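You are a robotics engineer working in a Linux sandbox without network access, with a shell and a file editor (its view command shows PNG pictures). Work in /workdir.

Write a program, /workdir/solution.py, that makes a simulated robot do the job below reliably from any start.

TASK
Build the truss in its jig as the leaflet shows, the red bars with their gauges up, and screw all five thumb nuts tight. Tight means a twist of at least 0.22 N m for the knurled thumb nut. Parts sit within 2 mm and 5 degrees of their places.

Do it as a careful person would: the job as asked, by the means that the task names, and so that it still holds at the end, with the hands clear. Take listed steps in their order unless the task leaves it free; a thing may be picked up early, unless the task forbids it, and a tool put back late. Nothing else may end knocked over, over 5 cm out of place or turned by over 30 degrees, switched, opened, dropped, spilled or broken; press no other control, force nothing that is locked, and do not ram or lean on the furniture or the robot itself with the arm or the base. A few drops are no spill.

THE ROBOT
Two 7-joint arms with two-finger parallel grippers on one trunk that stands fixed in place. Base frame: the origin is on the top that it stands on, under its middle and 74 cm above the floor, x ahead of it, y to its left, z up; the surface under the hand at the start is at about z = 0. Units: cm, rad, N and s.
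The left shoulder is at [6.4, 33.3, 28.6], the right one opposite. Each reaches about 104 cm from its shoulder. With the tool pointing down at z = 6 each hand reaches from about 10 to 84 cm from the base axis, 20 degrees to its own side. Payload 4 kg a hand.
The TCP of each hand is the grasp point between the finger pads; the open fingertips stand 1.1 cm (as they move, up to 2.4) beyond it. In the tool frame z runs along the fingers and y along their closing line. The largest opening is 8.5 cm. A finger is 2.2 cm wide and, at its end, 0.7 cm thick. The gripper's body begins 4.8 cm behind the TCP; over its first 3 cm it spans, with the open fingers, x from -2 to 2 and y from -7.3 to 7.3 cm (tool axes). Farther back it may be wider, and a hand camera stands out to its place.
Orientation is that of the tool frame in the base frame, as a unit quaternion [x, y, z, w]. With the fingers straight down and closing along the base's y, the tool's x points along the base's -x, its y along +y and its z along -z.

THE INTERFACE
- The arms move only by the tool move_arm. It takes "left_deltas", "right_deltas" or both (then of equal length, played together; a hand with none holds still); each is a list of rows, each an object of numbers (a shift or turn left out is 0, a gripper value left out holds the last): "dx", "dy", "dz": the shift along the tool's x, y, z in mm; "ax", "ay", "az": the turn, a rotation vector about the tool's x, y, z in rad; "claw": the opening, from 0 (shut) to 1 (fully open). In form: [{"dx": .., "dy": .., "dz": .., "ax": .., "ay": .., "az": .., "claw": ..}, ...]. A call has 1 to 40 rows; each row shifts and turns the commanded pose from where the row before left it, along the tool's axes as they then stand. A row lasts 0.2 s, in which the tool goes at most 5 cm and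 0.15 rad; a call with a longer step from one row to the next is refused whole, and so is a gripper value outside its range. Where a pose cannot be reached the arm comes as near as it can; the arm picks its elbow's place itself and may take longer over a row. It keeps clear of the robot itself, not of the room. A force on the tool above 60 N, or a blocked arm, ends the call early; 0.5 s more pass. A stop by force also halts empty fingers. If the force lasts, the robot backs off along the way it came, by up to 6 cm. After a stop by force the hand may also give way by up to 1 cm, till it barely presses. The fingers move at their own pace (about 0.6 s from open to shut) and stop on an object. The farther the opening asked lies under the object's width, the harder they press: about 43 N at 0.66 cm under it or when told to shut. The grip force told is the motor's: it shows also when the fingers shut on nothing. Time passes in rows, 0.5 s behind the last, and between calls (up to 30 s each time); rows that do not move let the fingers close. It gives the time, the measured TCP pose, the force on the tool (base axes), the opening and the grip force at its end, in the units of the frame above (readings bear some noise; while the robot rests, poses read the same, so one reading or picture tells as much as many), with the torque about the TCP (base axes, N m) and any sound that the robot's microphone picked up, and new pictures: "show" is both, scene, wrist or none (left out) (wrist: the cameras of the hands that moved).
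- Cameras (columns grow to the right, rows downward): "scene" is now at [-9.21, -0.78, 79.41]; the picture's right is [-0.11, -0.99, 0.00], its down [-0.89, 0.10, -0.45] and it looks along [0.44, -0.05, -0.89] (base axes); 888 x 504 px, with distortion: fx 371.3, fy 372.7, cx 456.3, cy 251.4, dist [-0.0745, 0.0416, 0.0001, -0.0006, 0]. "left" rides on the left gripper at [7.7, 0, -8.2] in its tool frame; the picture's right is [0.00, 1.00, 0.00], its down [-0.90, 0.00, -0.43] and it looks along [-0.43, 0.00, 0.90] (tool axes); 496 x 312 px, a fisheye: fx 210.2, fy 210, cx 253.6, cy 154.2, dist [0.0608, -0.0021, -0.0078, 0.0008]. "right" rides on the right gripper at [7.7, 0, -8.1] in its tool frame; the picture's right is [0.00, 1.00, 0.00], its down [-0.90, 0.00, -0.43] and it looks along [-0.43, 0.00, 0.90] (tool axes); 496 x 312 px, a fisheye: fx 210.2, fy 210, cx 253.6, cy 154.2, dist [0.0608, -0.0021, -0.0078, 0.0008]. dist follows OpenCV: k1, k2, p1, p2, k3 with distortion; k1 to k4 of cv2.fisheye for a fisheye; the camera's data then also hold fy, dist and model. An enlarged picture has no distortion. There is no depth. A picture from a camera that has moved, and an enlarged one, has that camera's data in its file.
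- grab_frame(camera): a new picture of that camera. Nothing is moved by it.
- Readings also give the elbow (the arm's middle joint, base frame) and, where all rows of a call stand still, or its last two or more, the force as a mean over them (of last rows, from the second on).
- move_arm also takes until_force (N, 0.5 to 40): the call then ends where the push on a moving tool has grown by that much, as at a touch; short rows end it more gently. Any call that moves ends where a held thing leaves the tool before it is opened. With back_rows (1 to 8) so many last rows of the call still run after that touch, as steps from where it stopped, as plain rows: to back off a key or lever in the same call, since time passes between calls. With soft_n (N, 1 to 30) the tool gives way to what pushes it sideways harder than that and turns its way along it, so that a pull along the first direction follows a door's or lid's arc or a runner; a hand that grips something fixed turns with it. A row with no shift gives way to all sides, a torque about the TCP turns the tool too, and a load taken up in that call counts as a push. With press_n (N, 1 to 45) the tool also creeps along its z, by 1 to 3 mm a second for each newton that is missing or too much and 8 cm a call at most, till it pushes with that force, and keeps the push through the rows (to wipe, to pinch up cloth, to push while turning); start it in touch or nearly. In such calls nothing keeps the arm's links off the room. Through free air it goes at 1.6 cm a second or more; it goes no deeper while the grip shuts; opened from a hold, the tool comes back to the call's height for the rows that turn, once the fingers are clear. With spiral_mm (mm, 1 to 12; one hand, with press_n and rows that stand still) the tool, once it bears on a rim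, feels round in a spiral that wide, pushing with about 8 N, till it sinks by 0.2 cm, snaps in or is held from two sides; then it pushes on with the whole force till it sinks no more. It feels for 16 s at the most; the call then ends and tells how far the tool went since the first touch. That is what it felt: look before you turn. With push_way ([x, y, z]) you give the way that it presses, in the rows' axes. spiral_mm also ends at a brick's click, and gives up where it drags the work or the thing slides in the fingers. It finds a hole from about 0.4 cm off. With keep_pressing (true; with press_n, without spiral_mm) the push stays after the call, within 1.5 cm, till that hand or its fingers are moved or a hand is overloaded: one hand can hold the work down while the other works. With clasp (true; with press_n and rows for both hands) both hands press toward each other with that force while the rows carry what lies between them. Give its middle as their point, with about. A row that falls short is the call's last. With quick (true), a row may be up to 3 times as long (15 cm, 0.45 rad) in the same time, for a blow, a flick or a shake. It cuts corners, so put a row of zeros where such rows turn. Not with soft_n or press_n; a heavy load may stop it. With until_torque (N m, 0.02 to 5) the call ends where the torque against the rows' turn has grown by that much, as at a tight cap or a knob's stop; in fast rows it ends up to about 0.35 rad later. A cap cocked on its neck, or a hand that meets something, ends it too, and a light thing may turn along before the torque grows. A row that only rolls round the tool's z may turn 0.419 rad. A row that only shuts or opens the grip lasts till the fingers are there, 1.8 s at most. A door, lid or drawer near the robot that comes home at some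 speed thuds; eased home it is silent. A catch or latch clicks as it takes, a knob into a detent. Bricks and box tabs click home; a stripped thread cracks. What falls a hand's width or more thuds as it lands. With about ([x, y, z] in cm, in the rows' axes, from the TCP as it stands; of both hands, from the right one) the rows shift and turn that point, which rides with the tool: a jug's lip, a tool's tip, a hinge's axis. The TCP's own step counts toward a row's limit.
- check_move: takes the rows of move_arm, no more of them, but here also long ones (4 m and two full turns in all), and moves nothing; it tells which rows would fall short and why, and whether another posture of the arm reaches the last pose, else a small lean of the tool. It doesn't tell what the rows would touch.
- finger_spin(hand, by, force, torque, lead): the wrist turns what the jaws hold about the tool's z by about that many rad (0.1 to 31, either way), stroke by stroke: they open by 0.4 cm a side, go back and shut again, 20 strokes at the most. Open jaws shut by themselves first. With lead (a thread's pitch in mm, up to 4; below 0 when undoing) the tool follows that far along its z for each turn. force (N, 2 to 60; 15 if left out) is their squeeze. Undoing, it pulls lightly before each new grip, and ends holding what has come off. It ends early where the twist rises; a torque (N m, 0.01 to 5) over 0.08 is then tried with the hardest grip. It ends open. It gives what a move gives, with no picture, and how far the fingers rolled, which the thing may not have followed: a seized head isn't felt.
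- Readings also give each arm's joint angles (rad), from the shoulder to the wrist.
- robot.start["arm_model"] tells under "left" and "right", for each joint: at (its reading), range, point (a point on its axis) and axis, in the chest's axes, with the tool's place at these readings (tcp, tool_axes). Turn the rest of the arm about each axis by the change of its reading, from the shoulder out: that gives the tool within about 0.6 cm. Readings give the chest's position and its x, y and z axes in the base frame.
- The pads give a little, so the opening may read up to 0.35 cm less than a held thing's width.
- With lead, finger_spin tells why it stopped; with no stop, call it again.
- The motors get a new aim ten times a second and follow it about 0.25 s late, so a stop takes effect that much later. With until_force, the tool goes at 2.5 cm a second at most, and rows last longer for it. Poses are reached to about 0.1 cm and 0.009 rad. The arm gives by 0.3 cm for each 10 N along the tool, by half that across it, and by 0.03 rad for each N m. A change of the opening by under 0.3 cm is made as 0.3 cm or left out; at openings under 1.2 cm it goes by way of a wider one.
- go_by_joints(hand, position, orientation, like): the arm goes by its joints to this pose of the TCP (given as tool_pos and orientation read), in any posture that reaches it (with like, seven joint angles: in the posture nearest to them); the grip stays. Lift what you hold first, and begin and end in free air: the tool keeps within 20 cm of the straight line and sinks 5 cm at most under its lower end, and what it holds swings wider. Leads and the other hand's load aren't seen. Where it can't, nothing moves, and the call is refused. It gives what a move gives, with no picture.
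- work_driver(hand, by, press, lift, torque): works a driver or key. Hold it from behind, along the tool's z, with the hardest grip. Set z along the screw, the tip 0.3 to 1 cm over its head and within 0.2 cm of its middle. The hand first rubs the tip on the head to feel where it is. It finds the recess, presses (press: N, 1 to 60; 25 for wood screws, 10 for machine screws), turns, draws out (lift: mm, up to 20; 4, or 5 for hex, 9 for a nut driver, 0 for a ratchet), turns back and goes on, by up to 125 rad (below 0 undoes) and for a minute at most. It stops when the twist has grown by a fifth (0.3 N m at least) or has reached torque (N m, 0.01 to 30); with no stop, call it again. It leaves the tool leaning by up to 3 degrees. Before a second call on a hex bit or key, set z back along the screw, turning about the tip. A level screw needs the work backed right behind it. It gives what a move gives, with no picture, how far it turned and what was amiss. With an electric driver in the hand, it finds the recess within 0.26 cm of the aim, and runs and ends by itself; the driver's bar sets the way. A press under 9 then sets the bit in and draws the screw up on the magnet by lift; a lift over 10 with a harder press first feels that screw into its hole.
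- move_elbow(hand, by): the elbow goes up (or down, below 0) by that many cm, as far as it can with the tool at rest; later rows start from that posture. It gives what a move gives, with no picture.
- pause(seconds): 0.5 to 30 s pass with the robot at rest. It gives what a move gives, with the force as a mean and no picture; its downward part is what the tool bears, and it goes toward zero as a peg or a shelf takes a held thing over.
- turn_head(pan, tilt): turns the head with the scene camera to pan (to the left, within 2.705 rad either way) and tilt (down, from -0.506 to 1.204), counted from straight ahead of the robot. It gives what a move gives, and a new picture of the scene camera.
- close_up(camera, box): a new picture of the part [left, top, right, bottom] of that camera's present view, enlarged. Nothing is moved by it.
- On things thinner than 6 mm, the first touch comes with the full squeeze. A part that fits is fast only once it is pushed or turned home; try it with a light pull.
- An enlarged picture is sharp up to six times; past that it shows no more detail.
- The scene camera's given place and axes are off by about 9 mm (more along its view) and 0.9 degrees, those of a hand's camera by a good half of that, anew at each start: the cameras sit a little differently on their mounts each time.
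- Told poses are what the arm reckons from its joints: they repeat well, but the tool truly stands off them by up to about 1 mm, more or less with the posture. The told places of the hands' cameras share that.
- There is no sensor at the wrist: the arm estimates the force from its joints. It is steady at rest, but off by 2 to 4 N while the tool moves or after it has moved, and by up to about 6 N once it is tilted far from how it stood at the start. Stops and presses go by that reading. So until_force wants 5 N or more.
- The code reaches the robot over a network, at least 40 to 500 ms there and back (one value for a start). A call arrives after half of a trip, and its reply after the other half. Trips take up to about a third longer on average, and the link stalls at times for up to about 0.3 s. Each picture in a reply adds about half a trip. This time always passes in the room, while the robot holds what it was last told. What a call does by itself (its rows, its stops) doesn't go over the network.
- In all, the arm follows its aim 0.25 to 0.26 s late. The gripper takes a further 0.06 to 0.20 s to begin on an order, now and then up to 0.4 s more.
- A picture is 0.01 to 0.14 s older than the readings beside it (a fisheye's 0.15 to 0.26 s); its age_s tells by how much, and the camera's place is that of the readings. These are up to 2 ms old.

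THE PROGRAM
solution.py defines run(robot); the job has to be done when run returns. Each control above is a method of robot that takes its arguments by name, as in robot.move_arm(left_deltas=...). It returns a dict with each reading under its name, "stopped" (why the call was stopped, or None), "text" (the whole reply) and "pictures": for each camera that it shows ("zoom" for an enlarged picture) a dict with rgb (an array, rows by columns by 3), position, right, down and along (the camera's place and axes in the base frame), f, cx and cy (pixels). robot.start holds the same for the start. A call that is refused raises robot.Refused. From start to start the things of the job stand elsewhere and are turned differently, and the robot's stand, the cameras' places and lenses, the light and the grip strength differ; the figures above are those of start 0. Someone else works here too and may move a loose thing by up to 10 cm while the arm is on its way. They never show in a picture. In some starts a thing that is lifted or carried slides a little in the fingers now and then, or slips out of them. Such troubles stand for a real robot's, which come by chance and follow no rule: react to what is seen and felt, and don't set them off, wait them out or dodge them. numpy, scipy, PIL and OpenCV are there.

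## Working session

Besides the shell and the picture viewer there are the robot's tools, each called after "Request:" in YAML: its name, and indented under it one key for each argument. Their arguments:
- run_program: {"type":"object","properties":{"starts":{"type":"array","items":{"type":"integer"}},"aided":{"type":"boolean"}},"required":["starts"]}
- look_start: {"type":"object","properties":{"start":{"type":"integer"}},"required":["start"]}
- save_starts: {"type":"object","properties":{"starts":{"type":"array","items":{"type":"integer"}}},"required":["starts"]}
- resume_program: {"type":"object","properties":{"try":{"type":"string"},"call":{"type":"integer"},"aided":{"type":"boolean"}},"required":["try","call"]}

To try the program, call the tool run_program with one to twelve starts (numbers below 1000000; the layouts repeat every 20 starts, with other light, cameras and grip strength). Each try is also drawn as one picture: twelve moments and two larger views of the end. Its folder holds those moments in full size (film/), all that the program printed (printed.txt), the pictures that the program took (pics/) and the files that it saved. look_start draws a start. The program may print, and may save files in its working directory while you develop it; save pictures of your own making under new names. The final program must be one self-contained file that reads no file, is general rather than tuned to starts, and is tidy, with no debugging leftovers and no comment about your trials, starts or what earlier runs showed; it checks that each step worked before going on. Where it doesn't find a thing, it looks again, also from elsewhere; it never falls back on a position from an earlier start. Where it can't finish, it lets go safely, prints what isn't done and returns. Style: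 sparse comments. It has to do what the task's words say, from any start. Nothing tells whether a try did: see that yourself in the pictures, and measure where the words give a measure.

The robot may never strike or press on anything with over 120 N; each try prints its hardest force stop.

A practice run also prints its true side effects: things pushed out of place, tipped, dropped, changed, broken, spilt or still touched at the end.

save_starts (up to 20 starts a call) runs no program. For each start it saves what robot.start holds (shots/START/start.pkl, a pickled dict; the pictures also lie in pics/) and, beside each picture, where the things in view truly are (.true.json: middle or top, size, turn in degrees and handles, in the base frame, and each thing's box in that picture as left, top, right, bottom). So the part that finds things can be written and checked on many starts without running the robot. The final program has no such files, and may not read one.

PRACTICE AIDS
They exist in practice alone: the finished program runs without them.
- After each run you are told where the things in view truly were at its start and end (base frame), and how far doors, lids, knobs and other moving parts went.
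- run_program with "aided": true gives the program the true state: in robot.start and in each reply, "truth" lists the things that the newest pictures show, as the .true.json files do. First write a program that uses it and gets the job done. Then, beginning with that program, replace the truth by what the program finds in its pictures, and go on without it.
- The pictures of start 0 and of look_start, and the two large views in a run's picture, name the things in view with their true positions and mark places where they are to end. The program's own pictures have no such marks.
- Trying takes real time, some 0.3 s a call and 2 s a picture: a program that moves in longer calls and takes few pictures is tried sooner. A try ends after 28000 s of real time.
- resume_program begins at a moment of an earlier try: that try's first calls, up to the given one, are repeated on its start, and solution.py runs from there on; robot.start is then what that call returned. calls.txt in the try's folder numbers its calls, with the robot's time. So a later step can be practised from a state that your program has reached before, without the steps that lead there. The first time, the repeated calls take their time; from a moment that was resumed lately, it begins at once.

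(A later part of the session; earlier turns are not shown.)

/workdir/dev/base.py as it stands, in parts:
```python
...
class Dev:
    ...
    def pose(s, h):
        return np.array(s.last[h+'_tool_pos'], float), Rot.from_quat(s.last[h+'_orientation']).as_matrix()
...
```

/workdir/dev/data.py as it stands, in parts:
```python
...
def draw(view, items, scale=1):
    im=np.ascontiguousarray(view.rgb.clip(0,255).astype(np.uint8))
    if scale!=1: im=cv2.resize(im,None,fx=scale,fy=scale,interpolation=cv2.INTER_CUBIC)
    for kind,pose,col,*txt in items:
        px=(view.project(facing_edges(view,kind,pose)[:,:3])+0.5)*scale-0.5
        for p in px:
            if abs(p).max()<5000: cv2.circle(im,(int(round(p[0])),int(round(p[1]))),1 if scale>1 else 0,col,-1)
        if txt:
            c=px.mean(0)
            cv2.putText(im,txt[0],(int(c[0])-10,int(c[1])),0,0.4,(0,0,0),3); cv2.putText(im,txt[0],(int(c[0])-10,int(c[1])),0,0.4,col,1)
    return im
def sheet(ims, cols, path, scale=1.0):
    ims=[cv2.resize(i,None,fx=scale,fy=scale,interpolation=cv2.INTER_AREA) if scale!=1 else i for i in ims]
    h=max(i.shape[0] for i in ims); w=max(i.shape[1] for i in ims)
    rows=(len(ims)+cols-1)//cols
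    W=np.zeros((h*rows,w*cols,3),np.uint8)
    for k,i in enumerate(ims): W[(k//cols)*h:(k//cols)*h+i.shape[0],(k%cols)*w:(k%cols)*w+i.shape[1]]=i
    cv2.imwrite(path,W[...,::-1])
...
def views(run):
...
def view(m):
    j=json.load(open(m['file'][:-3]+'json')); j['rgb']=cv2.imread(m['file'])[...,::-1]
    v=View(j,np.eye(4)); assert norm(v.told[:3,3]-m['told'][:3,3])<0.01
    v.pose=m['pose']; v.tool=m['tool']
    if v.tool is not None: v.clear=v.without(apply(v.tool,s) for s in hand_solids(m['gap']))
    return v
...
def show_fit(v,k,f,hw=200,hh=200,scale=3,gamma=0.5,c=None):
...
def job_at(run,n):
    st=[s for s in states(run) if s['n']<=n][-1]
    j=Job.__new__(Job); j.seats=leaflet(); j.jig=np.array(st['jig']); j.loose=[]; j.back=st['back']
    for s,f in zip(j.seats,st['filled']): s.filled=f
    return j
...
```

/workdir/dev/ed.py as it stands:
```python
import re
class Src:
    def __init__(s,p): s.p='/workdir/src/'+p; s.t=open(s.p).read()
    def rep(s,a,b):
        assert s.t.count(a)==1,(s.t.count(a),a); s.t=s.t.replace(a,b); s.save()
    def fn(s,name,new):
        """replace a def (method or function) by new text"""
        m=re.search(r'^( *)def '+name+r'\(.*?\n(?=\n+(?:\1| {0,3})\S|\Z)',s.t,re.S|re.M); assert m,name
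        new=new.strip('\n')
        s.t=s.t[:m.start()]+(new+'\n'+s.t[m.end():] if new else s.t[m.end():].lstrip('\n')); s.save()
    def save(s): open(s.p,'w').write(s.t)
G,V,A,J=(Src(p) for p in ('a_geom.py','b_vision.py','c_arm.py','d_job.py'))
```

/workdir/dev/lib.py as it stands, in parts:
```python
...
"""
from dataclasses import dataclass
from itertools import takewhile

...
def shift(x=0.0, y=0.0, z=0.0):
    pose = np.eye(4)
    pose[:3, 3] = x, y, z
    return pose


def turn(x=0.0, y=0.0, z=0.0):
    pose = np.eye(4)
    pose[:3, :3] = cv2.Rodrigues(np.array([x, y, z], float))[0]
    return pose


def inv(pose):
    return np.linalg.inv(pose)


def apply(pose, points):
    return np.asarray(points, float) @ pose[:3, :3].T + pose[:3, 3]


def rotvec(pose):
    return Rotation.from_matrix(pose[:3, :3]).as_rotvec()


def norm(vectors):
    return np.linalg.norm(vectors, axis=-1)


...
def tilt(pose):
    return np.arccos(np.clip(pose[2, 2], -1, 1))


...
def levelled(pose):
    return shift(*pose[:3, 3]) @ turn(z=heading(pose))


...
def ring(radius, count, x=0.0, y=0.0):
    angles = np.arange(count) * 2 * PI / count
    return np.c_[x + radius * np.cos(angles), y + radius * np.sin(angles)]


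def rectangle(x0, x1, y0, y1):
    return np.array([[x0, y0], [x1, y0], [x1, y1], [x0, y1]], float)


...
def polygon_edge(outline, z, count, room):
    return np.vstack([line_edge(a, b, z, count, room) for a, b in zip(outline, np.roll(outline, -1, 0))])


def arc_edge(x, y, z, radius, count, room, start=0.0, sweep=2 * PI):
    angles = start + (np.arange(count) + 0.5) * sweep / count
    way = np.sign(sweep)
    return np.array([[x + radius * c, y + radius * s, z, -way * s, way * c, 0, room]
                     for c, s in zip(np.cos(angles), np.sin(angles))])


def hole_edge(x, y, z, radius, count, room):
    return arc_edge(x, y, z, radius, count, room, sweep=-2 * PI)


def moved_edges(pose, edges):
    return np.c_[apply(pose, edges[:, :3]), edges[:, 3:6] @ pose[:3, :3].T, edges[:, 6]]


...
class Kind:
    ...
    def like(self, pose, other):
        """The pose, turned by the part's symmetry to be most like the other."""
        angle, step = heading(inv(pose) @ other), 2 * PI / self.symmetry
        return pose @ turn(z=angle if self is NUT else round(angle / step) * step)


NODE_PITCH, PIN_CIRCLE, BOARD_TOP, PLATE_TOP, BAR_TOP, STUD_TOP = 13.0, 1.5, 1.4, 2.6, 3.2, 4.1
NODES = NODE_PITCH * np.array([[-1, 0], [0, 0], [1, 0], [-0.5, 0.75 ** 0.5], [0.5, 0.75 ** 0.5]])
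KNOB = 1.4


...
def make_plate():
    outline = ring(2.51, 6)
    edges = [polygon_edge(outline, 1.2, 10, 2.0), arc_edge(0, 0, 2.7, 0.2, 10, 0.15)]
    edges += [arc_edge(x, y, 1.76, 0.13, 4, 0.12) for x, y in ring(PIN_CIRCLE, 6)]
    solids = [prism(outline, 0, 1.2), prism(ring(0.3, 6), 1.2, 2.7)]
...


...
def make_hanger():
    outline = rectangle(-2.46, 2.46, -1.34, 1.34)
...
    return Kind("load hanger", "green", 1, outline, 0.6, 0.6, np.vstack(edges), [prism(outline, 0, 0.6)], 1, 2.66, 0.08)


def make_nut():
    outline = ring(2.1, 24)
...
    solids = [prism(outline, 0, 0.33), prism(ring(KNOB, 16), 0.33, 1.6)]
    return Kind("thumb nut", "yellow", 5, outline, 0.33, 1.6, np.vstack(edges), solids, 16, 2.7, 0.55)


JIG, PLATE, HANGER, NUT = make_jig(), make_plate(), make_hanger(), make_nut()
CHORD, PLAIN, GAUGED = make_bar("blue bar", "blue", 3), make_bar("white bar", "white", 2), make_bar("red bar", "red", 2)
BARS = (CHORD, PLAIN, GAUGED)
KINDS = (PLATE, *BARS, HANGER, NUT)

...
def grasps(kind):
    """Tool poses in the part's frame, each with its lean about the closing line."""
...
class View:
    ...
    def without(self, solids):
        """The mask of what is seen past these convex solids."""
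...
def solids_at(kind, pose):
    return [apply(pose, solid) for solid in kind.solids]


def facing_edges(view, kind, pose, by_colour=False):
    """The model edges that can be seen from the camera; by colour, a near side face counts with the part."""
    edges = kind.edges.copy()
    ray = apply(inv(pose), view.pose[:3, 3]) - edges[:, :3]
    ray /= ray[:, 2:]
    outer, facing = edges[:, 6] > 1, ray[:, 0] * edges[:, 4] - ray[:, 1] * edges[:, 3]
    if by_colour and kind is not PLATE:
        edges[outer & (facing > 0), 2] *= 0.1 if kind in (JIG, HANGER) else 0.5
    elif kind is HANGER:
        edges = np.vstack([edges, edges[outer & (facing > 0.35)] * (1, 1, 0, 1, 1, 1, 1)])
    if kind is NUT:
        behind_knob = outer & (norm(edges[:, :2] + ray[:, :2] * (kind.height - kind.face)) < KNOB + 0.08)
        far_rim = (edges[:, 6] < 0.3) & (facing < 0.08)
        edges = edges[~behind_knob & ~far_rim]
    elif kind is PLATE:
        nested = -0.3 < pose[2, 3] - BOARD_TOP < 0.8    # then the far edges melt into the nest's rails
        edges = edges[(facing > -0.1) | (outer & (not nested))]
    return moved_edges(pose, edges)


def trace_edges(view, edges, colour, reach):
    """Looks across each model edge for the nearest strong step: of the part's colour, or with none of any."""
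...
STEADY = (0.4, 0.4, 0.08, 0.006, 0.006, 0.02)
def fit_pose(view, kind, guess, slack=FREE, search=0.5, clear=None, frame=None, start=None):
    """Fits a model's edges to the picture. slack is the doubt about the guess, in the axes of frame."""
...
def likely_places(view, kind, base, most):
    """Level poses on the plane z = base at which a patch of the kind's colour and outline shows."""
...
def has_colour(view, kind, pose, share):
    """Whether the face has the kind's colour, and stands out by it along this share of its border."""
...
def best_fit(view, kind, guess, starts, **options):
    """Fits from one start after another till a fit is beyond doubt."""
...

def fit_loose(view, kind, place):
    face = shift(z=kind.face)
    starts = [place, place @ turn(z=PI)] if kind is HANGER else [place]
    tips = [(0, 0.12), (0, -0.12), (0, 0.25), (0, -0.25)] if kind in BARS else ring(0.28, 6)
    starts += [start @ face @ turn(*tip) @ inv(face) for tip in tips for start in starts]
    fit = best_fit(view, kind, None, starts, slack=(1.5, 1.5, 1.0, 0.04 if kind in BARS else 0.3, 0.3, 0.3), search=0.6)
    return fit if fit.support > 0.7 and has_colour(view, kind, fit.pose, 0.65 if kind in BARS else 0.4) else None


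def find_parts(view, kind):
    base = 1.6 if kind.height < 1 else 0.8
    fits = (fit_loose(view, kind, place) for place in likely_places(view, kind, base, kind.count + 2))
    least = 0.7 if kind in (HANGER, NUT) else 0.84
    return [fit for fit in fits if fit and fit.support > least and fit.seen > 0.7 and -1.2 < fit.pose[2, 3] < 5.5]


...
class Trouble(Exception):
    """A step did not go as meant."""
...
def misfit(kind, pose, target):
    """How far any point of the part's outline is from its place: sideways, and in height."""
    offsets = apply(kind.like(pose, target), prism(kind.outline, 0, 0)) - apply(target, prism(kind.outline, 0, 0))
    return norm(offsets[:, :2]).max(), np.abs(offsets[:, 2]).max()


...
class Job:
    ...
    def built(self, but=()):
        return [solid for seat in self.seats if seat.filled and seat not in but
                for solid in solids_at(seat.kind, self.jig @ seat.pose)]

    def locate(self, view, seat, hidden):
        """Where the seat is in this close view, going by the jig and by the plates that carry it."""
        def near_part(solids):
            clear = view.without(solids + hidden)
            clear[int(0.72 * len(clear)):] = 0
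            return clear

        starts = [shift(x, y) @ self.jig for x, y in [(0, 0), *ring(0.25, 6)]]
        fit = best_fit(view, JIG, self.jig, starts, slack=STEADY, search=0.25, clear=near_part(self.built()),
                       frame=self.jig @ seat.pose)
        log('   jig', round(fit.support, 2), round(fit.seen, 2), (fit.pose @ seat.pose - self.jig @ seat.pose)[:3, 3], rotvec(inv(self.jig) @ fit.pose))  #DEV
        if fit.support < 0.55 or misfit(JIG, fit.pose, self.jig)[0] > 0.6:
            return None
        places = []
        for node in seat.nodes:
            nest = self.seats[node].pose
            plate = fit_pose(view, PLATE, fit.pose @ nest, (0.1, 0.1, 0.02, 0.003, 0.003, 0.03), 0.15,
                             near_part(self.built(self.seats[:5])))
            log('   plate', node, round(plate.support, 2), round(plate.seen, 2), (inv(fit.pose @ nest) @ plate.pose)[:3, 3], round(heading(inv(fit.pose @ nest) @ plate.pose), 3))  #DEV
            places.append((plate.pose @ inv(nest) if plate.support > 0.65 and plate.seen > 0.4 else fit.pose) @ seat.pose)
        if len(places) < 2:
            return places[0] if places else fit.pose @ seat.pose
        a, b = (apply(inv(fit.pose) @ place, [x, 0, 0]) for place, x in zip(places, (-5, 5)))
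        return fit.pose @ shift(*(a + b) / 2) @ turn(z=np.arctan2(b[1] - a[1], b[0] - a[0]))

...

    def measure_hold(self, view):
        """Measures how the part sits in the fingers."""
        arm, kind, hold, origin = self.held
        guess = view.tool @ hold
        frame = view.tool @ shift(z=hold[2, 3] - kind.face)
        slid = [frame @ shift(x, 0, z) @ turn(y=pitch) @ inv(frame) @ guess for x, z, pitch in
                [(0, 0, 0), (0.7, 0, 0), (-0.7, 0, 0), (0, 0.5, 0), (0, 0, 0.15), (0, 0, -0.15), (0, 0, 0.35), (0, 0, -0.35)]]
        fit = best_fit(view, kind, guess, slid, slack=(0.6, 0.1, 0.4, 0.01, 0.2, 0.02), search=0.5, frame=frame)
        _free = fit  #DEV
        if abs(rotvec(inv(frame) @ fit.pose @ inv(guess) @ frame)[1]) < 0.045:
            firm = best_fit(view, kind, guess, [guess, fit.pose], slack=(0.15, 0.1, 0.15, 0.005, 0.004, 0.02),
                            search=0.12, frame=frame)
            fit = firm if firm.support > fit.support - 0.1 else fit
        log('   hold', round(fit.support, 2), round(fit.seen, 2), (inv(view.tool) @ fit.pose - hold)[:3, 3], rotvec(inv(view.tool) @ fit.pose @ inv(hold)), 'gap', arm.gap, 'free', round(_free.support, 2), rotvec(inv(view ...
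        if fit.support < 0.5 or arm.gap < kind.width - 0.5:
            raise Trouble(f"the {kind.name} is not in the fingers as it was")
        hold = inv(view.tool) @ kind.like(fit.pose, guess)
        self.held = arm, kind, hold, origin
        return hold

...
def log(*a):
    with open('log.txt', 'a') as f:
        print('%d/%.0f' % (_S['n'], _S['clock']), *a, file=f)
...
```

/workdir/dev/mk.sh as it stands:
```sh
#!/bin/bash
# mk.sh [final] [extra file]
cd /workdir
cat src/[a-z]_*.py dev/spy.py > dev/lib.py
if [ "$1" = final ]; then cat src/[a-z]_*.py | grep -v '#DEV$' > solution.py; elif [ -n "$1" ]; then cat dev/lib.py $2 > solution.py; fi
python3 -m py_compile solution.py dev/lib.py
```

View /workdir/v/a.png

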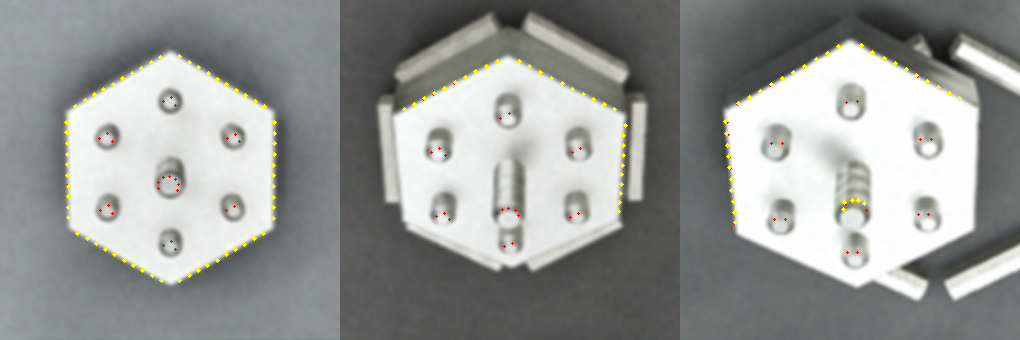

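```bash
cd /workdir/dev; python3 - <<'E'
from ed import *
G.rep("from dataclasses import dataclass\n","from dataclasses import dataclass, replace\n")
G.rep("""    edges = [polygon_edge(outline, 1.2, 10, 2.0), arc_edge(0, 0, 2.7, 0.2, 10, 0.15)]
    edges += [arc_edge(x, y, 1.76, 0.13, 4, 0.12) for x, y in ring(PIN_CIRCLE, 6)]
""","""    edges = [polygon_edge(outline, 1.2, 10, 2.0), arc_edge(0, 0, 2.7, 0.185, 10, 0.15)]
    edges += [hole_edge(x, y, 1.2, 0.26, 8, 0.18) for x, y in ring(PIN_CIRCLE, 6)]
""")
G.rep("outline = ring(2.51, 6)","outline = ring(2.505, 6)")
G.rep("rectangle(-2.46, 2.46, -1.34, 1.34)","rectangle(-2.44, 2.44, -1.33, 1.33)")
G.rep("BARS = (CHORD, PLAIN, GAUGED)\n","NESTED = replace(PLATE)     # a plate whose far edges melt into the rails of its nest\nBARS = (CHORD, PLAIN, GAUGED)\n")
V.fn('facing_edges','''
def facing_edges(view, kind, pose, by_colour=False):
    """The model edges that can be seen from the camera; by colour, a near side face counts with the part."""
    edges = kind.edges.copy()
    ray = apply(inv(pose), view.pose[:3, 3]) - edges[:, :3]
    ray /= ray[:, 2:]
    outer, facing = edges[:, 6] > 1, ray[:, 0] * edges[:, 4] - ray[:, 1] * edges[:, 3]
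    feet = edges[outer & (facing > 0.2 / kind.face)] * (1, 1, 0, 1, 1, 1, 1)
    if by_colour and kind not in (PLATE, NESTED):
        edges[outer & (facing > 0), 2] *= 0.1 if kind in (JIG, HANGER) else 0.5
    if kind is NUT:
        slant = ray[:, :2] * (kind.height - kind.face)
        behind_knob = outer & (norm(edges[:, :2] + slant) < KNOB + 0.08)
        on_flange = (edges[:, 6] < 0.3) & (facing < 0.08) & (norm(edges[:, :2] - slant) < FLANGE + 0.05)
        edges = edges[~behind_knob & ~on_flange]
    elif kind in (PLATE, NESTED):
        edges = edges[(facing > -0.1 * norm(ray[:, :2])) | (outer & (kind is PLATE))]
    if kind in (HANGER, NUT) and not by_colour:
        edges = np.vstack([edges, feet])
    return moved_edges(pose, edges)
''')
G.rep("KNOB = 1.4\n","KNOB, FLANGE = 1.4, 2.1\n")
G.rep("outline = ring(2.1, 24)","outline = ring(FLANGE, 24)")
G.rep("""    edges = [arc_edge(0, 0, 0.33, 2.1, 40, 2.0), arc_edge(0, 0, 1.6, 1.37, 24, 0.2), hole_edge(0, 0, 1.6, 0.32, 16, 0.8)]""",
"""    edges = [arc_edge(0, 0, 0.33, FLANGE, 40, 2.0), arc_edge(0, 0, 1.6, 1.37, 24, 0.2),
             hole_edge(0, 0, 1.6, 0.32, 16, 0.8)]""")
V.rep('''def fit_loose(view, kind, place):''','''def fit_expected(view, kind, guess, firm, loose, starts, **options):
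    """Keeps the fit close to the guess, unless the picture speaks clearly for another pose."""
    other = best_fit(view, kind, guess, starts, slack=loose, search=0.4, **options)
    close = best_fit(view, kind, guess, [guess, other.pose], slack=firm, search=0.12, **options)
    close.other = other.other = other  #DEV
    return close if close.support > other.support - 0.1 else other


def fit_loose(view, kind, place):''')
J.fn('measure_hold','''
    def measure_hold(self, view):
        """Measures how the part sits in the fingers."""
        arm, kind, hold, origin = self.held
        guess = view.tool @ hold
        frame = view.tool @ shift(z=hold[2, 3] - kind.face)
        slides = [shift(), shift(x=0.7), shift(x=-0.7), shift(z=0.5), *(turn(y=y) for y in (0.15, -0.15, 0.35, -0.35))]
        fit = fit_expected(view, kind, guess, (0.15, 0.1, 0.15, 0.005, 0.004, 0.02), (0.6, 0.1, 0.4, 0.01, 0.2, 0.02),
                           [frame @ slide @ inv(frame) @ guess for slide in slides], frame=frame)
        log('   hold', round(fit.support, 2), round(fit.seen, 2), (inv(view.tool) @ fit.pose - hold)[:3, 3], rotvec(inv(view.tool) @ fit.pose @ inv(hold)), 'gap', arm.gap, 'free', round(fit.other.support, 2), rotvec(inv(view.tool) @ fit.other.pose @ inv(hold))[1].round(3))  #DEV
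        if fit.support < 0.5 or arm.gap < kind.width - 0.5:
            raise Trouble(f"the {kind.name} is not in the fingers as it was")
        hold = inv(view.tool) @ kind.like(fit.pose, guess)
        self.held = arm, kind, hold, origin
        return hold
''')
J.rep("plate = fit_pose(view, PLATE, fit.pose @ nest,","plate = fit_pose(view, NESTED, fit.pose @ nest,")
J.fn('sight','''
    def sight(self, view, seat, lift=0.0):
        """The pose and height over its place of the part in the seat, or None if it does not sit square there."""
        kind = seat.kind
        target = self.locate(view, seat, solids_at(kind, shift(z=lift) @ self.jig @ seat.pose))
        if target is None:
            return None
        guess, cant = shift(z=lift) @ target, 0.28 / kind.outline.max()
        perches = [shift(z=0.28) @ turn(*tip) for tip in ring(cant, 4)] + [shift(z=0.5), shift(z=-0.3)]
        fit = fit_expected(view, NESTED if kind is PLATE else kind, guess,
                           (0.15, 0.15, 0.3 if kind is NUT else 0.03, 0.003, 0.003, 0.03),
                           (0.3, 0.3, 0.3, 0.02 if kind in BARS else 0.08, 0.08, 0.08),
                           [guess] + [guess @ perch for perch in perches])
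        sideways, upward = misfit(kind, fit.pose, target)
        log('   sight', round(fit.support, 2), round(fit.seen, 2), round(sideways, 2), round(upward, 2), (fit.pose - target)[:3, 3], round(tilt(fit.pose), 3), 'free', round(fit.other.support, 2), round(misfit(kind, fit.other.pose, target)[1], 2))  #DEV
        square = tilt(fit.pose) < 0.15 if kind is NUT else upward < 0.3
        if fit.support < 0.55 or sideways > 0.28 or not square or not has_colour(view, kind, fit.pose, 0.0):
            return None
        return levelled(fit.pose), (fit.pose - target)[2, 3]
''')
E
./mk.sh; cat > t_sight.py <<'E'
from data import *
import re, types
def nums(s): return [float(x) for x in re.findall(r'-?\d+\.?\d*(?:e-?\d+)?',s)]
S={};H={};P=[];L={}
for d in sorted(sum((glob.glob(f'../runs/{a}_start*') for a in sys.argv[1:]),[])):
    run=d.split('/')[-1]; V=views(run); fresh=False
    for l in open(d+'/log.txt'):
        w=l.split(); n=int(w[0].split('/')[0]); tag=f'{run[9:]}:{n}'
        if w[1]=='seat': k=int(w[2])
        if w[1]=='grip': fresh=True
        if w[1] not in('sight','hold','level'): continue
        v=view(V[n]); j=job_at(run,n); seat=j.seats[k]; kind=seat.kind; out=[]; lib.log=lambda *a:out.append(a)
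        if w[1]=='level':
            p=nums(l)[-3:]; F=[f for f in find_parts(v,kind) if norm(f.pose[:2,3]-p[:2])<1]
            if not F: print('lost',tag); continue
            f=fit_pose(v,kind,levelled(F[0].pose),(0.3,0.3,0.3,0.002,0.002,0.05),0.12)
            if kind is not NUT or p[2]<1.2: L.setdefault(kind.name,[]).append([F[0].support,tilt(F[0].pose),f.pose[2,3]])
        if w[1]=='sight':
            r=j.sight(v,seat,min(nums(l)[8]+.1,.7) if kind is NUT else 0)
            if out[-1][0].strip()!='sight': print('nolocate',tag); continue
            o=out[-1]; S.setdefault(kind.name,[]).append([o[1],o[3],o[4],o[8]-o[1],o[9]])
            P+=[[o[2],norm(o[4][:2])] for o in out[1:-1] if o[3]>.4]
            if not r: print('reject',tag,o)
        if w[1]=='hold' and fresh:
            fresh=False
            g=min((g for g,_ in grasps(kind)),key=lambda g:norm(rotvec(inv(kind.like(j.jig@seat.pose,v.tool@inv(g)))@v.tool@inv(g))))
            j.held=(types.SimpleNamespace(gap=9),kind,inv(g),None)
            try: j.measure_hold(v)
            except Trouble: print('nohold',tag)
            o=out[-1]; H.setdefault(kind.name,[]).append([o[1],o[3][0],o[3][2],o[4][1],o[8]-o[1],o[9]])
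            if abs(o[4][1])>0.02: print('pitch',tag,o[1:5])
np.set_printoptions(precision=2)
for t,D in (('look sup,tilt,z',L),('sight sup,side,up,dsup,freeup',S),('hold sup,x,z,pitch,dsup,freepitch',H),('plates',{'p':P})):
    print(t)
    for k,a in D.items(): print('  ',k,len(a),'min',np.min(a,0),'med',np.median(a,0),'max',np.max(a,0))
E
OMP_NUM_THREADS=1 python3 t_sight.py 012
```

```text
reject 23:270 ('   sight', 0.99, 1.0, 0.3, 0.52, array([ 0.186, -0.209,  0.219]), 0.122, 'free', 0.99, 0.52)
reject 23:272 ('   sight', 0.99, 1.0, 0.29, 0.42, array([ 0.175, -0.195,  0.161]), 0.111, 'free', 0.99, 0.42)
pitch 25:100 (0.83, 0.76, array([-0.004,  0.094, -0.44 ]), array([-0.014,  0.075,  0.009]))
pitch 25:140 (0.62, 0.78, array([ 0.01 , -0.002, -0.197]), array([ 0.003, -0.064, -0.018]))
reject 34:65 ('   sight', 0.0, 0.0, 0.0, 0.0, array([0., 0., 0.]), 0.003, 'free', 0.0, 0.0)
lost 34:190
lost 37:101
lost 37:125
lost 37:203
lost 37:242
lost 37:281
lost 37:322
lost 37:361
lost 37:400
look sup,tilt,z
   gusset plate 29 min [0.84 0.   0.73] med [0.89 0.01 0.77] max [1.   0.03 0.86]
   blue bar 15 min [0.93 0.   1.73] med [0.97 0.01 1.78] max [1.   0.01 1.81]
   white bar 10 min [0.92 0.   1.81] med [0.93 0.01 1.84] max [0.93 0.02 1.88]
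   red bar 10 min [0.92 0.01 1.76] med [0.97 0.01 1.78] max [1.   0.02 1.81]
   load hanger 5 min [0.94 0.01 1.49] med [0.96 0.01 1.54] max [0.99 0.02 1.6 ]
   thumb nut 19 min [1.   0.   0.82] med [1.   0.   0.86] max [1.   0.01 0.94]
sight sup,side,up,dsup,freeup
   gusset plate 31 min [ 0.   0.   0.  -0.2  0. ] med [0.81 0.06 0.   0.04 0.19] max [0.92 0.2  0.28 0.1  0.32]
   blue bar 15 min [ 0.92  0.03  0.   -0.01  0.02] med [0.96 0.06 0.01 0.   0.12] max [1.   0.08 0.02 0.02 0.32]
   white bar 10 min [ 0.78  0.03  0.   -0.02  0.01] med [0.84 0.06 0.01 0.01 0.04] max [0.91 0.08 0.02 0.02 0.13]
   red bar 10 min [ 0.87  0.05  0.   -0.01  0.08] med [0.9  0.07 0.01 0.01 0.18] max [1.   0.1  0.03 0.03 0.32]
   load hanger 6 min [ 0.92  0.06  0.   -0.04  0.02] med [0.95 0.1  0.02 0.   0.16] max [0.99 0.3  0.52 0.01 0.52]
   thumb nut 48 min [ 0.8   0.    0.01 -0.02  0.01] med [0.93 0.02 0.35 0.   0.38] max [1.   0.06 0.64 0.09 0.68]
hold sup,x,z,pitch,dsup,freepitch
   gusset plate 41 min [ 0.62 -0.27 -0.44 -0.06 -0.03 -0.06] med [ 0.82  0.03 -0.06 -0.    0.01  0.  ] max [0.9  0.18 0.31 0.07 0.07 0.07]
   blue bar 15 min [ 0.83 -0.19 -0.11 -0.   -0.05  0.  ] med [ 0.86 -0.05 -0.04  0.    0.02  0.01] max [0.95 0.1  0.1  0.   0.06 0.03]
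   white bar 10 min [ 0.78 -0.17 -0.07 -0.   -0.01 -0.01] med [ 0.84 -0.1   0.01  0.    0.    0.  ] max [0.89 0.05 0.2  0.   0.08 0.01]
   red bar 10 min [ 0.81 -0.13 -0.11 -0.   -0.02 -0.01] med [ 0.85 -0.06 -0.05  0.    0.    0.  ] max [0.9  0.04 0.03 0.   0.09 0.02]
   load hanger 5 min [ 0.9  -0.07 -0.07 -0.   -0.08 -0.01] med [ 0.93  0.03 -0.03 -0.    0.    0.  ] max [0.96 0.16 0.05 0.   0.04 0.01]
   thumb nut 35 min [ 0.84 -0.18 -0.17 -0.   -0.16 -0.03] med [ 0.96  0.02 -0.04 -0.    0.   -0.  ] max [1.   0.12 0.24 0.   0.07 0.01]
plates
   p 68 min [0.45 0.01] med [0.88 0.04] max [1.   0.09]
```

```bash
cd /workdir/dev; awk -F/ '$1>=262 && $1<=272' ../runs/012_start23/log.txt | cut -c1-130; cat > t.py <<'E'
from data import *
ims=[]
v=view(views('012_start23')[270]); j=job_at('012_start23',270); f=fit_loose(v,HANGER,j.jig@j.seats[12].pose); print(f.support,f.pose[:3,3],tilt(f.pose))
g=fit_pose(v,JIG,j.jig,STEADY,0.3,frame=j.jig@j.seats[12].pose,clear=v.without(j.built()+solids_at(HANGER,f.pose)))
ims+=[show_fit(v,HANGER,f,170,170,1.5,1.0),show_fit(v,JIG,g,170,170,0.7,1.0,c=apply(v.pose,[0,0,10]))]
for run,n,p in (('012_start34',50,(29.7,41,.8)),('012_start34',68,(21.5,26.7,1.4)),('012_start37',125,(18,46.6,.8)),('012_start25',94,(31.27,-12.65,1.4))):
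    v=view(views(run)[n]); pl=min(likely_places(v,PLATE,.8,5),key=lambda q:norm(q[:3,3]-p)); f=fit_loose(v,PLATE,pl); print(f.support,f.pose[:3,3],tilt(f.pose))
    ims.append(show_fit(v,PLATE,f,170,170,3,1.0))
sheet(ims,3,'../v/a.png')
E
OMP_NUM_THREADS=1 python3 t.py
```

```text
263/401    hold 0.96 0.83 [-0.109 -0.017  0.047] [0.    0.001 0.005] gap 2.69 free 0.96 -0.0
263/401    jig 1.0 0.12 [ 0.049 -0.231 -0.01 ] [ 0.005  0.003 -0.001]
263/401    plate 1 1.0 0.47 [0.041 0.021 0.   ] -0.002
264/404    pre [ 0.011 -0.007  0.827] [-0.005 -0.001  0.006]
265/407    low [0.001 0.083 0.057] [-0.001  0.005 -0.004] [-3.3, -0.9, 11.1] [1.485, 0.644, 0.501, 2.018, -0.522, 0.599, -0.628]
265/407    height 0.06
270/411    jig 0.87 0.1 [ 0.035 -0.218 -0.037] [ 0.004  0.003 -0.002]
270/411    plate 1 1.0 0.49 [0.034 0.03  0.001] -0.005
270/411    sight 0.95 1.0 0.24 0.33 [ 0.076 -0.189  0.051] 0.114
272/413    jig 0.98 0.14 [ 0.061 -0.202 -0.011] [0.006 0.001 0.   ]
272/413    plate 1 1.0 0.37 [0.027 0.038 0.   ] 0.001
272/413    sight 0.94 1.0 0.24 0.29 [ 0.082 -0.195 -0.047] 0.1
272/413 seat 13 thumb nut
272/413   options 213 [(0.45, 'right', 0.0), (0.47, 'left', 0.0), (0.49, 'right', 0.0)]
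0.9883720930232558 [23.568  3.066  2.864] 0.13301218790004937
1.0 [29.75  41.001  0.882] 0.028060726217851634
0.872093023255814 [21.555 26.7    1.688] 0.0436053968983497
0.8095238095238095 [18.049 46.617  0.837] 0.001987623878594223
0.8777777777777778 [ 31.608 -12.625   1.936] 0.003978874703601288
```

View /workdir/v/a.png

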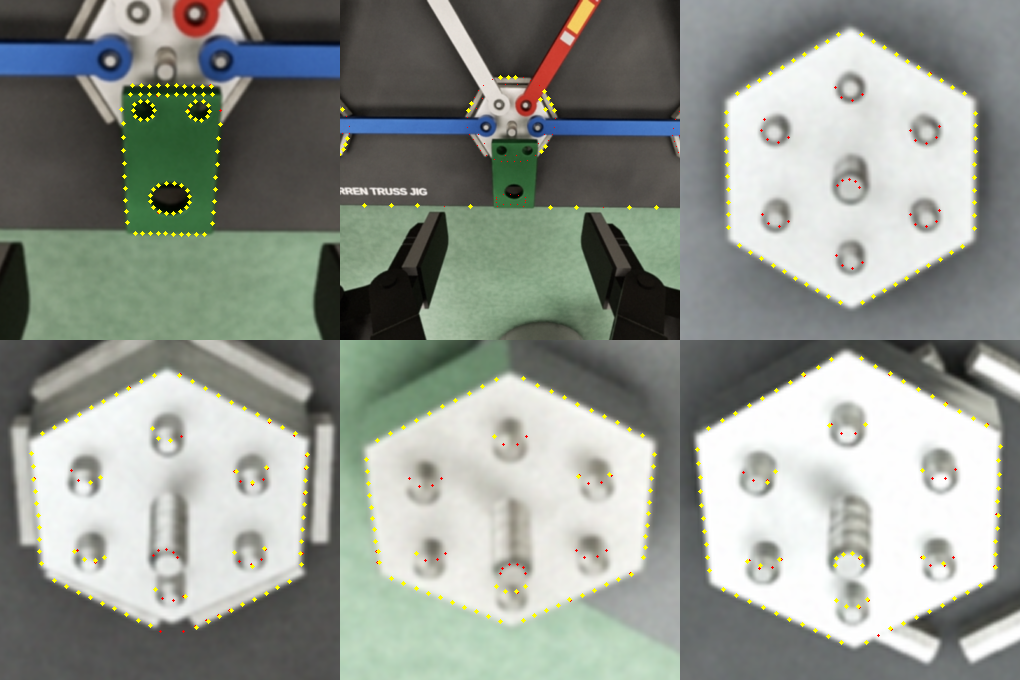

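```bash
cd /workdir/dev; python3 - <<'E'
from ed import *
V.rep("""        edges = edges[(facing > -0.1 * norm(ray[:, :2])) | (outer & (kind is PLATE))]
""","""        pin = ~outer & (edges[:, 2] == kind.face)
        edges = edges[(np.where(pin, -facing, facing) > -0.1 * norm(ray[:, :2])) | (outer & (kind is PLATE))]
""")
E
./mk.sh; sed -i 's/sheet(ims,3/sheet(ims[3:],3/' t.py; OMP_NUM_THREADS=1 python3 t.py & OMP_NUM_THREADS=1 python3 t_sight.py 012 | grep -v "bar\|nut\|hanger"; wait
```

```text
0.9883720930232558 [23.568  3.066  2.864] 0.13301218790004937
1.0 [29.75  41.001  0.882] 0.028060726217851634
0.9285714285714286 [21.555 26.703  1.695] 0.04651026960379443
0.8095238095238095 [18.056 46.622  0.849] 0.003473868904725191
0.9333333333333333 [ 31.606 -12.629   1.939] 0.004470527190813498
reject 23:270 ('   sight', 0.99, 1.0, 0.3, 0.52, array([ 0.186, -0.209,  0.219]), 0.122, 'free', 0.99, 0.52)
reject 23:272 ('   sight', 0.99, 1.0, 0.29, 0.42, array([ 0.175, -0.195,  0.161]), 0.111, 'free', 0.99, 0.42)
pitch 25:100 (0.78, 0.76, array([ 0.003,  0.087, -0.448]), array([-0.012,  0.076,  0.008]))
nohold 25:140
reject 34:65 ('   sight', 0.0, 0.0, 0.0, 0.0, array([0., 0., 0.]), 0.003, 'free', 0.0, 0.0)
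pitch 34:75 (0.91, 0.77, array([ 0.191,  0.081, -0.27 ]), array([-0.001,  0.031,  0.003]))
reject 34:82 ('   sight', 0.96, 1.0, 0.18, 0.31, array([0.008, 0.162, 0.154]), 0.061, 'free', 0.96, 0.31)
lost 37:125
lost 37:164
lost 37:203
lost 37:242
lost 37:281
lost 37:322
lost 37:361
lost 37:400
look sup,tilt,z
   gusset plate 30 min [0.87 0.   0.73] med [0.94 0.01 0.77] max [1.   0.03 0.86]
sight sup,side,up,dsup,freeup
   gusset plate 31 min [ 0.    0.    0.   -0.11  0.  ] med [0.92 0.05 0.   0.   0.06] max [1.   0.18 0.31 0.06 0.31]
hold sup,x,z,pitch,dsup,freepitch
   gusset plate 41 min [ 0.45 -0.28 -0.45 -0.   -0.03 -0.04] med [ 0.89  0.03 -0.06 -0.    0.    0.  ] max [0.99 0.19 0.31 0.08 0.1  0.08]
plates
   p 69 min [0.35 0.01] med [0.89 0.03] max [1.   0.09]
```

View /workdir/v/a.png

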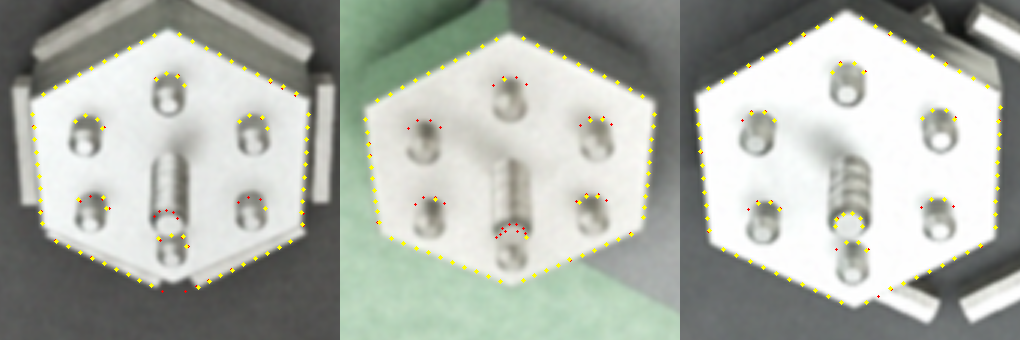

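```bash
cd /workdir && ls . dev src && wc -l src/* && cat src/a_geom.py
```

```text
.:
__pycache__
dev
mont.py
pics
runs
shots
solution.py
src
start0
truthsum.py
v

dev:
__pycache__
base.py
cal6.pkl
collect.py
data.py
ed.py
geo.py
holds.py
ins.py
leaf.py
lib.py
m1.py
m2.py
m3.py
mk.sh
resume.py
spy.py
sum.sh
t.py
t1.py
t_cal.py
t_cam.py
t_cand.py
t_col.py
t_find.py
t_hold.py
t_loc.py
t_look.py
t_parts.py
t_res.py
t_sight.py
x_ctl.py
x_ins.py
x_nut.py
x_res.py

src:
a_geom.py
b_vision.py
c_arm.py
d_job.py
  217 src/a_geom.py
  325 src/b_vision.py
  149 src/c_arm.py
  642 src/d_job.py
 1333 total
"""Builds the truss in its jig: plates, blue, white and red bars, hanger, thumb nuts.

Lengths are in cm. Poses are 4x4 matrices. A part's frame has its origin in the
middle of its underside; the jig's lies on the table under the hanger's nest.
"""
from dataclasses import dataclass, replace
from itertools import takewhile

import cv2
import numpy as np
from scipy.optimize import least_squares
from scipy.spatial.transform import Rotation

PI = np.pi


# ---------------------------------------------------------------- poses

def shift(x=0.0, y=0.0, z=0.0):
    pose = np.eye(4)
    pose[:3, 3] = x, y, z
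    return pose


def turn(x=0.0, y=0.0, z=0.0):
    pose = np.eye(4)
    pose[:3, :3] = cv2.Rodrigues(np.array([x, y, z], float))[0]
    return pose


def inv(pose):
    return np.linalg.inv(pose)


def apply(pose, points):
    return np.asarray(points, float) @ pose[:3, :3].T + pose[:3, 3]


def rotvec(pose):
    return Rotation.from_matrix(pose[:3, :3]).as_rotvec()


def norm(vectors):
    return np.linalg.norm(vectors, axis=-1)


def wrap(angle):
    return (angle + PI) % (2 * PI) - PI


def tilt(pose):
    return np.arccos(np.clip(pose[2, 2], -1, 1))


def heading(pose):
    return np.arctan2(pose[1, 0] - pose[0, 1], pose[0, 0] + pose[1, 1])


def levelled(pose):
    return shift(*pose[:3, 3]) @ turn(z=heading(pose))


def apart(a, b):
    return norm(a[:2, 3] - b[:2, 3])


DOWN = turn(x=PI)


# ---------------------------------------------------------------- shapes

def ring(radius, count, x=0.0, y=0.0):
    angles = np.arange(count) * 2 * PI / count
    return np.c_[x + radius * np.cos(angles), y + radius * np.sin(angles)]


def rectangle(x0, x1, y0, y1):
    return np.array([[x0, y0], [x1, y0], [x1, y1], [x0, y1]], float)


def prism(outline, z0, z1):
    return np.array([[x, y, z] for z in (z0, z1) for x, y in outline])


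def line_edge(a, b, z, count, room):
    """Edge samples: point, direction (the face lies to its left), room to the next edge."""
    a, b = np.array(a, float), np.array(b, float)
    along = (b - a) / norm(b - a)
    return np.array([[*(a + (b - a) * (i + 1) / (count + 1)), z, *along, 0, room] for i in range(count)])


def polygon_edge(outline, z, count, room):
    return np.vstack([line_edge(a, b, z, count, room) for a, b in zip(outline, np.roll(outline, -1, 0))])


def arc_edge(x, y, z, radius, count, room, start=0.0, sweep=2 * PI):
    angles = start + (np.arange(count) + 0.5) * sweep / count
    way = np.sign(sweep)
    return np.array([[x + radius * c, y + radius * s, z, -way * s, way * c, 0, room]
                     for c, s in zip(np.cos(angles), np.sin(angles))])


def hole_edge(x, y, z, radius, count, room):
    return arc_edge(x, y, z, radius, count, room, sweep=-2 * PI)


def moved_edges(pose, edges):
    return np.c_[apply(pose, edges[:, :3]), edges[:, 3:6] @ pose[:3, :3].T, edges[:, 6]]


@dataclass(eq=False)
class Kind:
    name: str
    colour: str
    count: int
    outline: np.ndarray
    face: float             # height of the face that the outline bounds
    height: float
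    edges: np.ndarray
    solids: list            # convex pieces
    symmetry: int
    width: float = 0.0      # between the fingers
    floor: float = 0.0      # how low the fingertips go on it

    def like(self, pose, other):
        """The pose, turned by the part's symmetry to be most like the other."""
        angle, step = heading(inv(pose) @ other), 2 * PI / self.symmetry
        return pose @ turn(z=angle if self is NUT else round(angle / step) * step)


NODE_PITCH, PIN_CIRCLE, BOARD_TOP, PLATE_TOP, BAR_TOP, STUD_TOP = 13.0, 1.5, 1.4, 2.6, 3.2, 4.1
NODES = NODE_PITCH * np.array([[-1, 0], [0, 0], [1, 0], [-0.5, 0.75 ** 0.5], [0.5, 0.75 ** 0.5]])
KNOB, FLANGE = 1.4, 2.1


def make_jig():
    board = rectangle(-17, 17, -6.6, 15.4)
    rail = np.vstack([line_edge((-1.11, 2.675), (1.11, 2.675), 1.9, 4, 1.0),
                      line_edge((1.11, 2.255), (-1.11, 2.255), 1.75, 2, 0.16),
                      line_edge((1.11, 2.675), (1.11, 2.41), 1.9, 1, 0.3),
                      line_edge((-1.11, 2.41), (-1.11, 2.675), 1.9, 1, 0.3)])
    edges = [moved_edges(shift(*node) @ turn(z=k * PI / 3), rail) for node in NODES for k in range(6)]
    edges += [polygon_edge(rectangle(-1, 1, -5.64, -4.84)[::-1], PLATE_TOP, 3, 0.6),
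              polygon_edge(board, BOARD_TOP, 16, 4.0)]
    return Kind("jig", "black", 1, board, BOARD_TOP, PLATE_TOP, np.vstack(edges), [prism(board, 0, BOARD_TOP)], 2)


def make_plate():
    outline = ring(2.505, 6)
    edges = [polygon_edge(outline, 1.2, 10, 2.0), arc_edge(0, 0, 2.7, 0.185, 10, 0.15)]
    edges += [hole_edge(x, y, 1.2, 0.26, 8, 0.18) for x, y in ring(PIN_CIRCLE, 6)]
    solids = [prism(outline, 0, 1.2), prism(ring(0.3, 6), 1.2, 2.7)]
    return Kind("gusset plate", "white", 5, outline, 1.2, 2.7, np.vstack(edges), solids, 6, 4.4, 0.62)


def make_bar(name, colour, count):
    outline = rectangle(-5.55, 5.55, -0.44, 0.44)
    edges = [line_edge((-4.7, -0.44), (4.7, -0.44), 0.6, 14, 1.5),
             arc_edge(5, 0, 0.6, 0.6, 12, 1.5, -2.0, 4.0), hole_edge(5, 0, 0.6, 0.31, 12, 0.29)]
    edges = np.vstack(edges + [moved_edges(turn(z=PI), e) for e in edges])
    solids = [prism(rectangle(-5.6, 5.6, -0.58, 0.58), 0, 0.6)]
    return Kind(name, colour, count, outline, 0.6, 0.6, edges, solids, 2, 0.9, -0.25)


def make_hanger():
    outline = rectangle(-2.44, 2.44, -1.33, 1.33)
    edges = [polygon_edge(outline, 0.6, 10, 2.0), hole_edge(-1.05, 0, 0.6, 0.61, 16, 0.7)]
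    edges += [hole_edge(1.97, y, 0.6, 0.29, 10, 0.3) for y in (-0.75, 0.75)]
    return Kind("load hanger", "green", 1, outline, 0.6, 0.6, np.vstack(edges), [prism(outline, 0, 0.6)], 1, 2.66, 0.08)


def make_nut():
    outline = ring(FLANGE, 24)
    edges = [arc_edge(0, 0, 0.33, FLANGE, 40, 2.0), arc_edge(0, 0, 1.6, 1.37, 24, 0.2),
             hole_edge(0, 0, 1.6, 0.32, 16, 0.8)]
    solids = [prism(outline, 0, 0.33), prism(ring(KNOB, 16), 0.33, 1.6)]
    return Kind("thumb nut", "yellow", 5, outline, 0.33, 1.6, np.vstack(edges), solids, 16, 2.7, 0.55)


JIG, PLATE, HANGER, NUT = make_jig(), make_plate(), make_hanger(), make_nut()
CHORD, PLAIN, GAUGED = make_bar("blue bar", "blue", 3), make_bar("white bar", "white", 2), make_bar("red bar", "red", 2)
NESTED = replace(PLATE)     # a plate whose far edges melt into the rails of its nest
BARS = (CHORD, PLAIN, GAUGED)
KINDS = (PLATE, *BARS, HANGER, NUT)


# ---------------------------------------------------------------- the hand

OPENING = 8.5


def fingertip(gap):
    """How far the fingertips stand beyond the TCP."""
    return np.sqrt(5.7 ** 2 - (gap / 2 - 0.55) ** 2) - 3.3


HAND_CORNERS = np.array([[x, side * y, z] for side in (1, -1) for x, y, z in
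                         [(10, 2.3, -7.5), (9, 4.5, -14), (2, 6.8, -5), (-2, 6.8, -5), (-4, 3, -14), (4, 3, -30)]])


def grasps(kind):
    """Tool poses in the part's frame, each with its lean about the closing line."""
    count = {PLATE: 6, NUT: 12}.get(kind, 2)
    for lean in np.arange(-6, 7) * 0.085:
        for k in range(count):
            tips = shift(-0.3 if kind is HANGER else 0, 0, kind.floor + 1.1 * abs(np.sin(lean)))
            yield tips @ turn(z=2 * PI * k / count) @ DOWN @ turn(y=lean) @ shift(z=-fingertip(kind.width)), abs(lean)


def hand_solids(gap):
    y, tip = gap / 2, fingertip(gap)
    finger = [prism(rectangle(-1.15, 1.15, y, y + 0.8), tip - 3.9, tip),
              np.vstack([prism(rectangle(-0.8, 0.8, y + 0.5, y + 1.4), tip - 3, tip - 1.6),
                         prism(rectangle(-1.5, 1.5, y + 0.45, y + 2.5), tip - 5.5, tip - 3.9)]),
              np.vstack([prism(rectangle(-2, 2, y + 0.45, y + 2.5), tip - 5.5, tip - 3.9),
                         prism(rectangle(-2, 2, 0.7, 7.3), -10, -9)])]
    return finger + [solid * [1, -1, 1] for solid in finger] + [prism(rectangle(-2.1, 2.1, -4, 4), -7, -4.8)]
```

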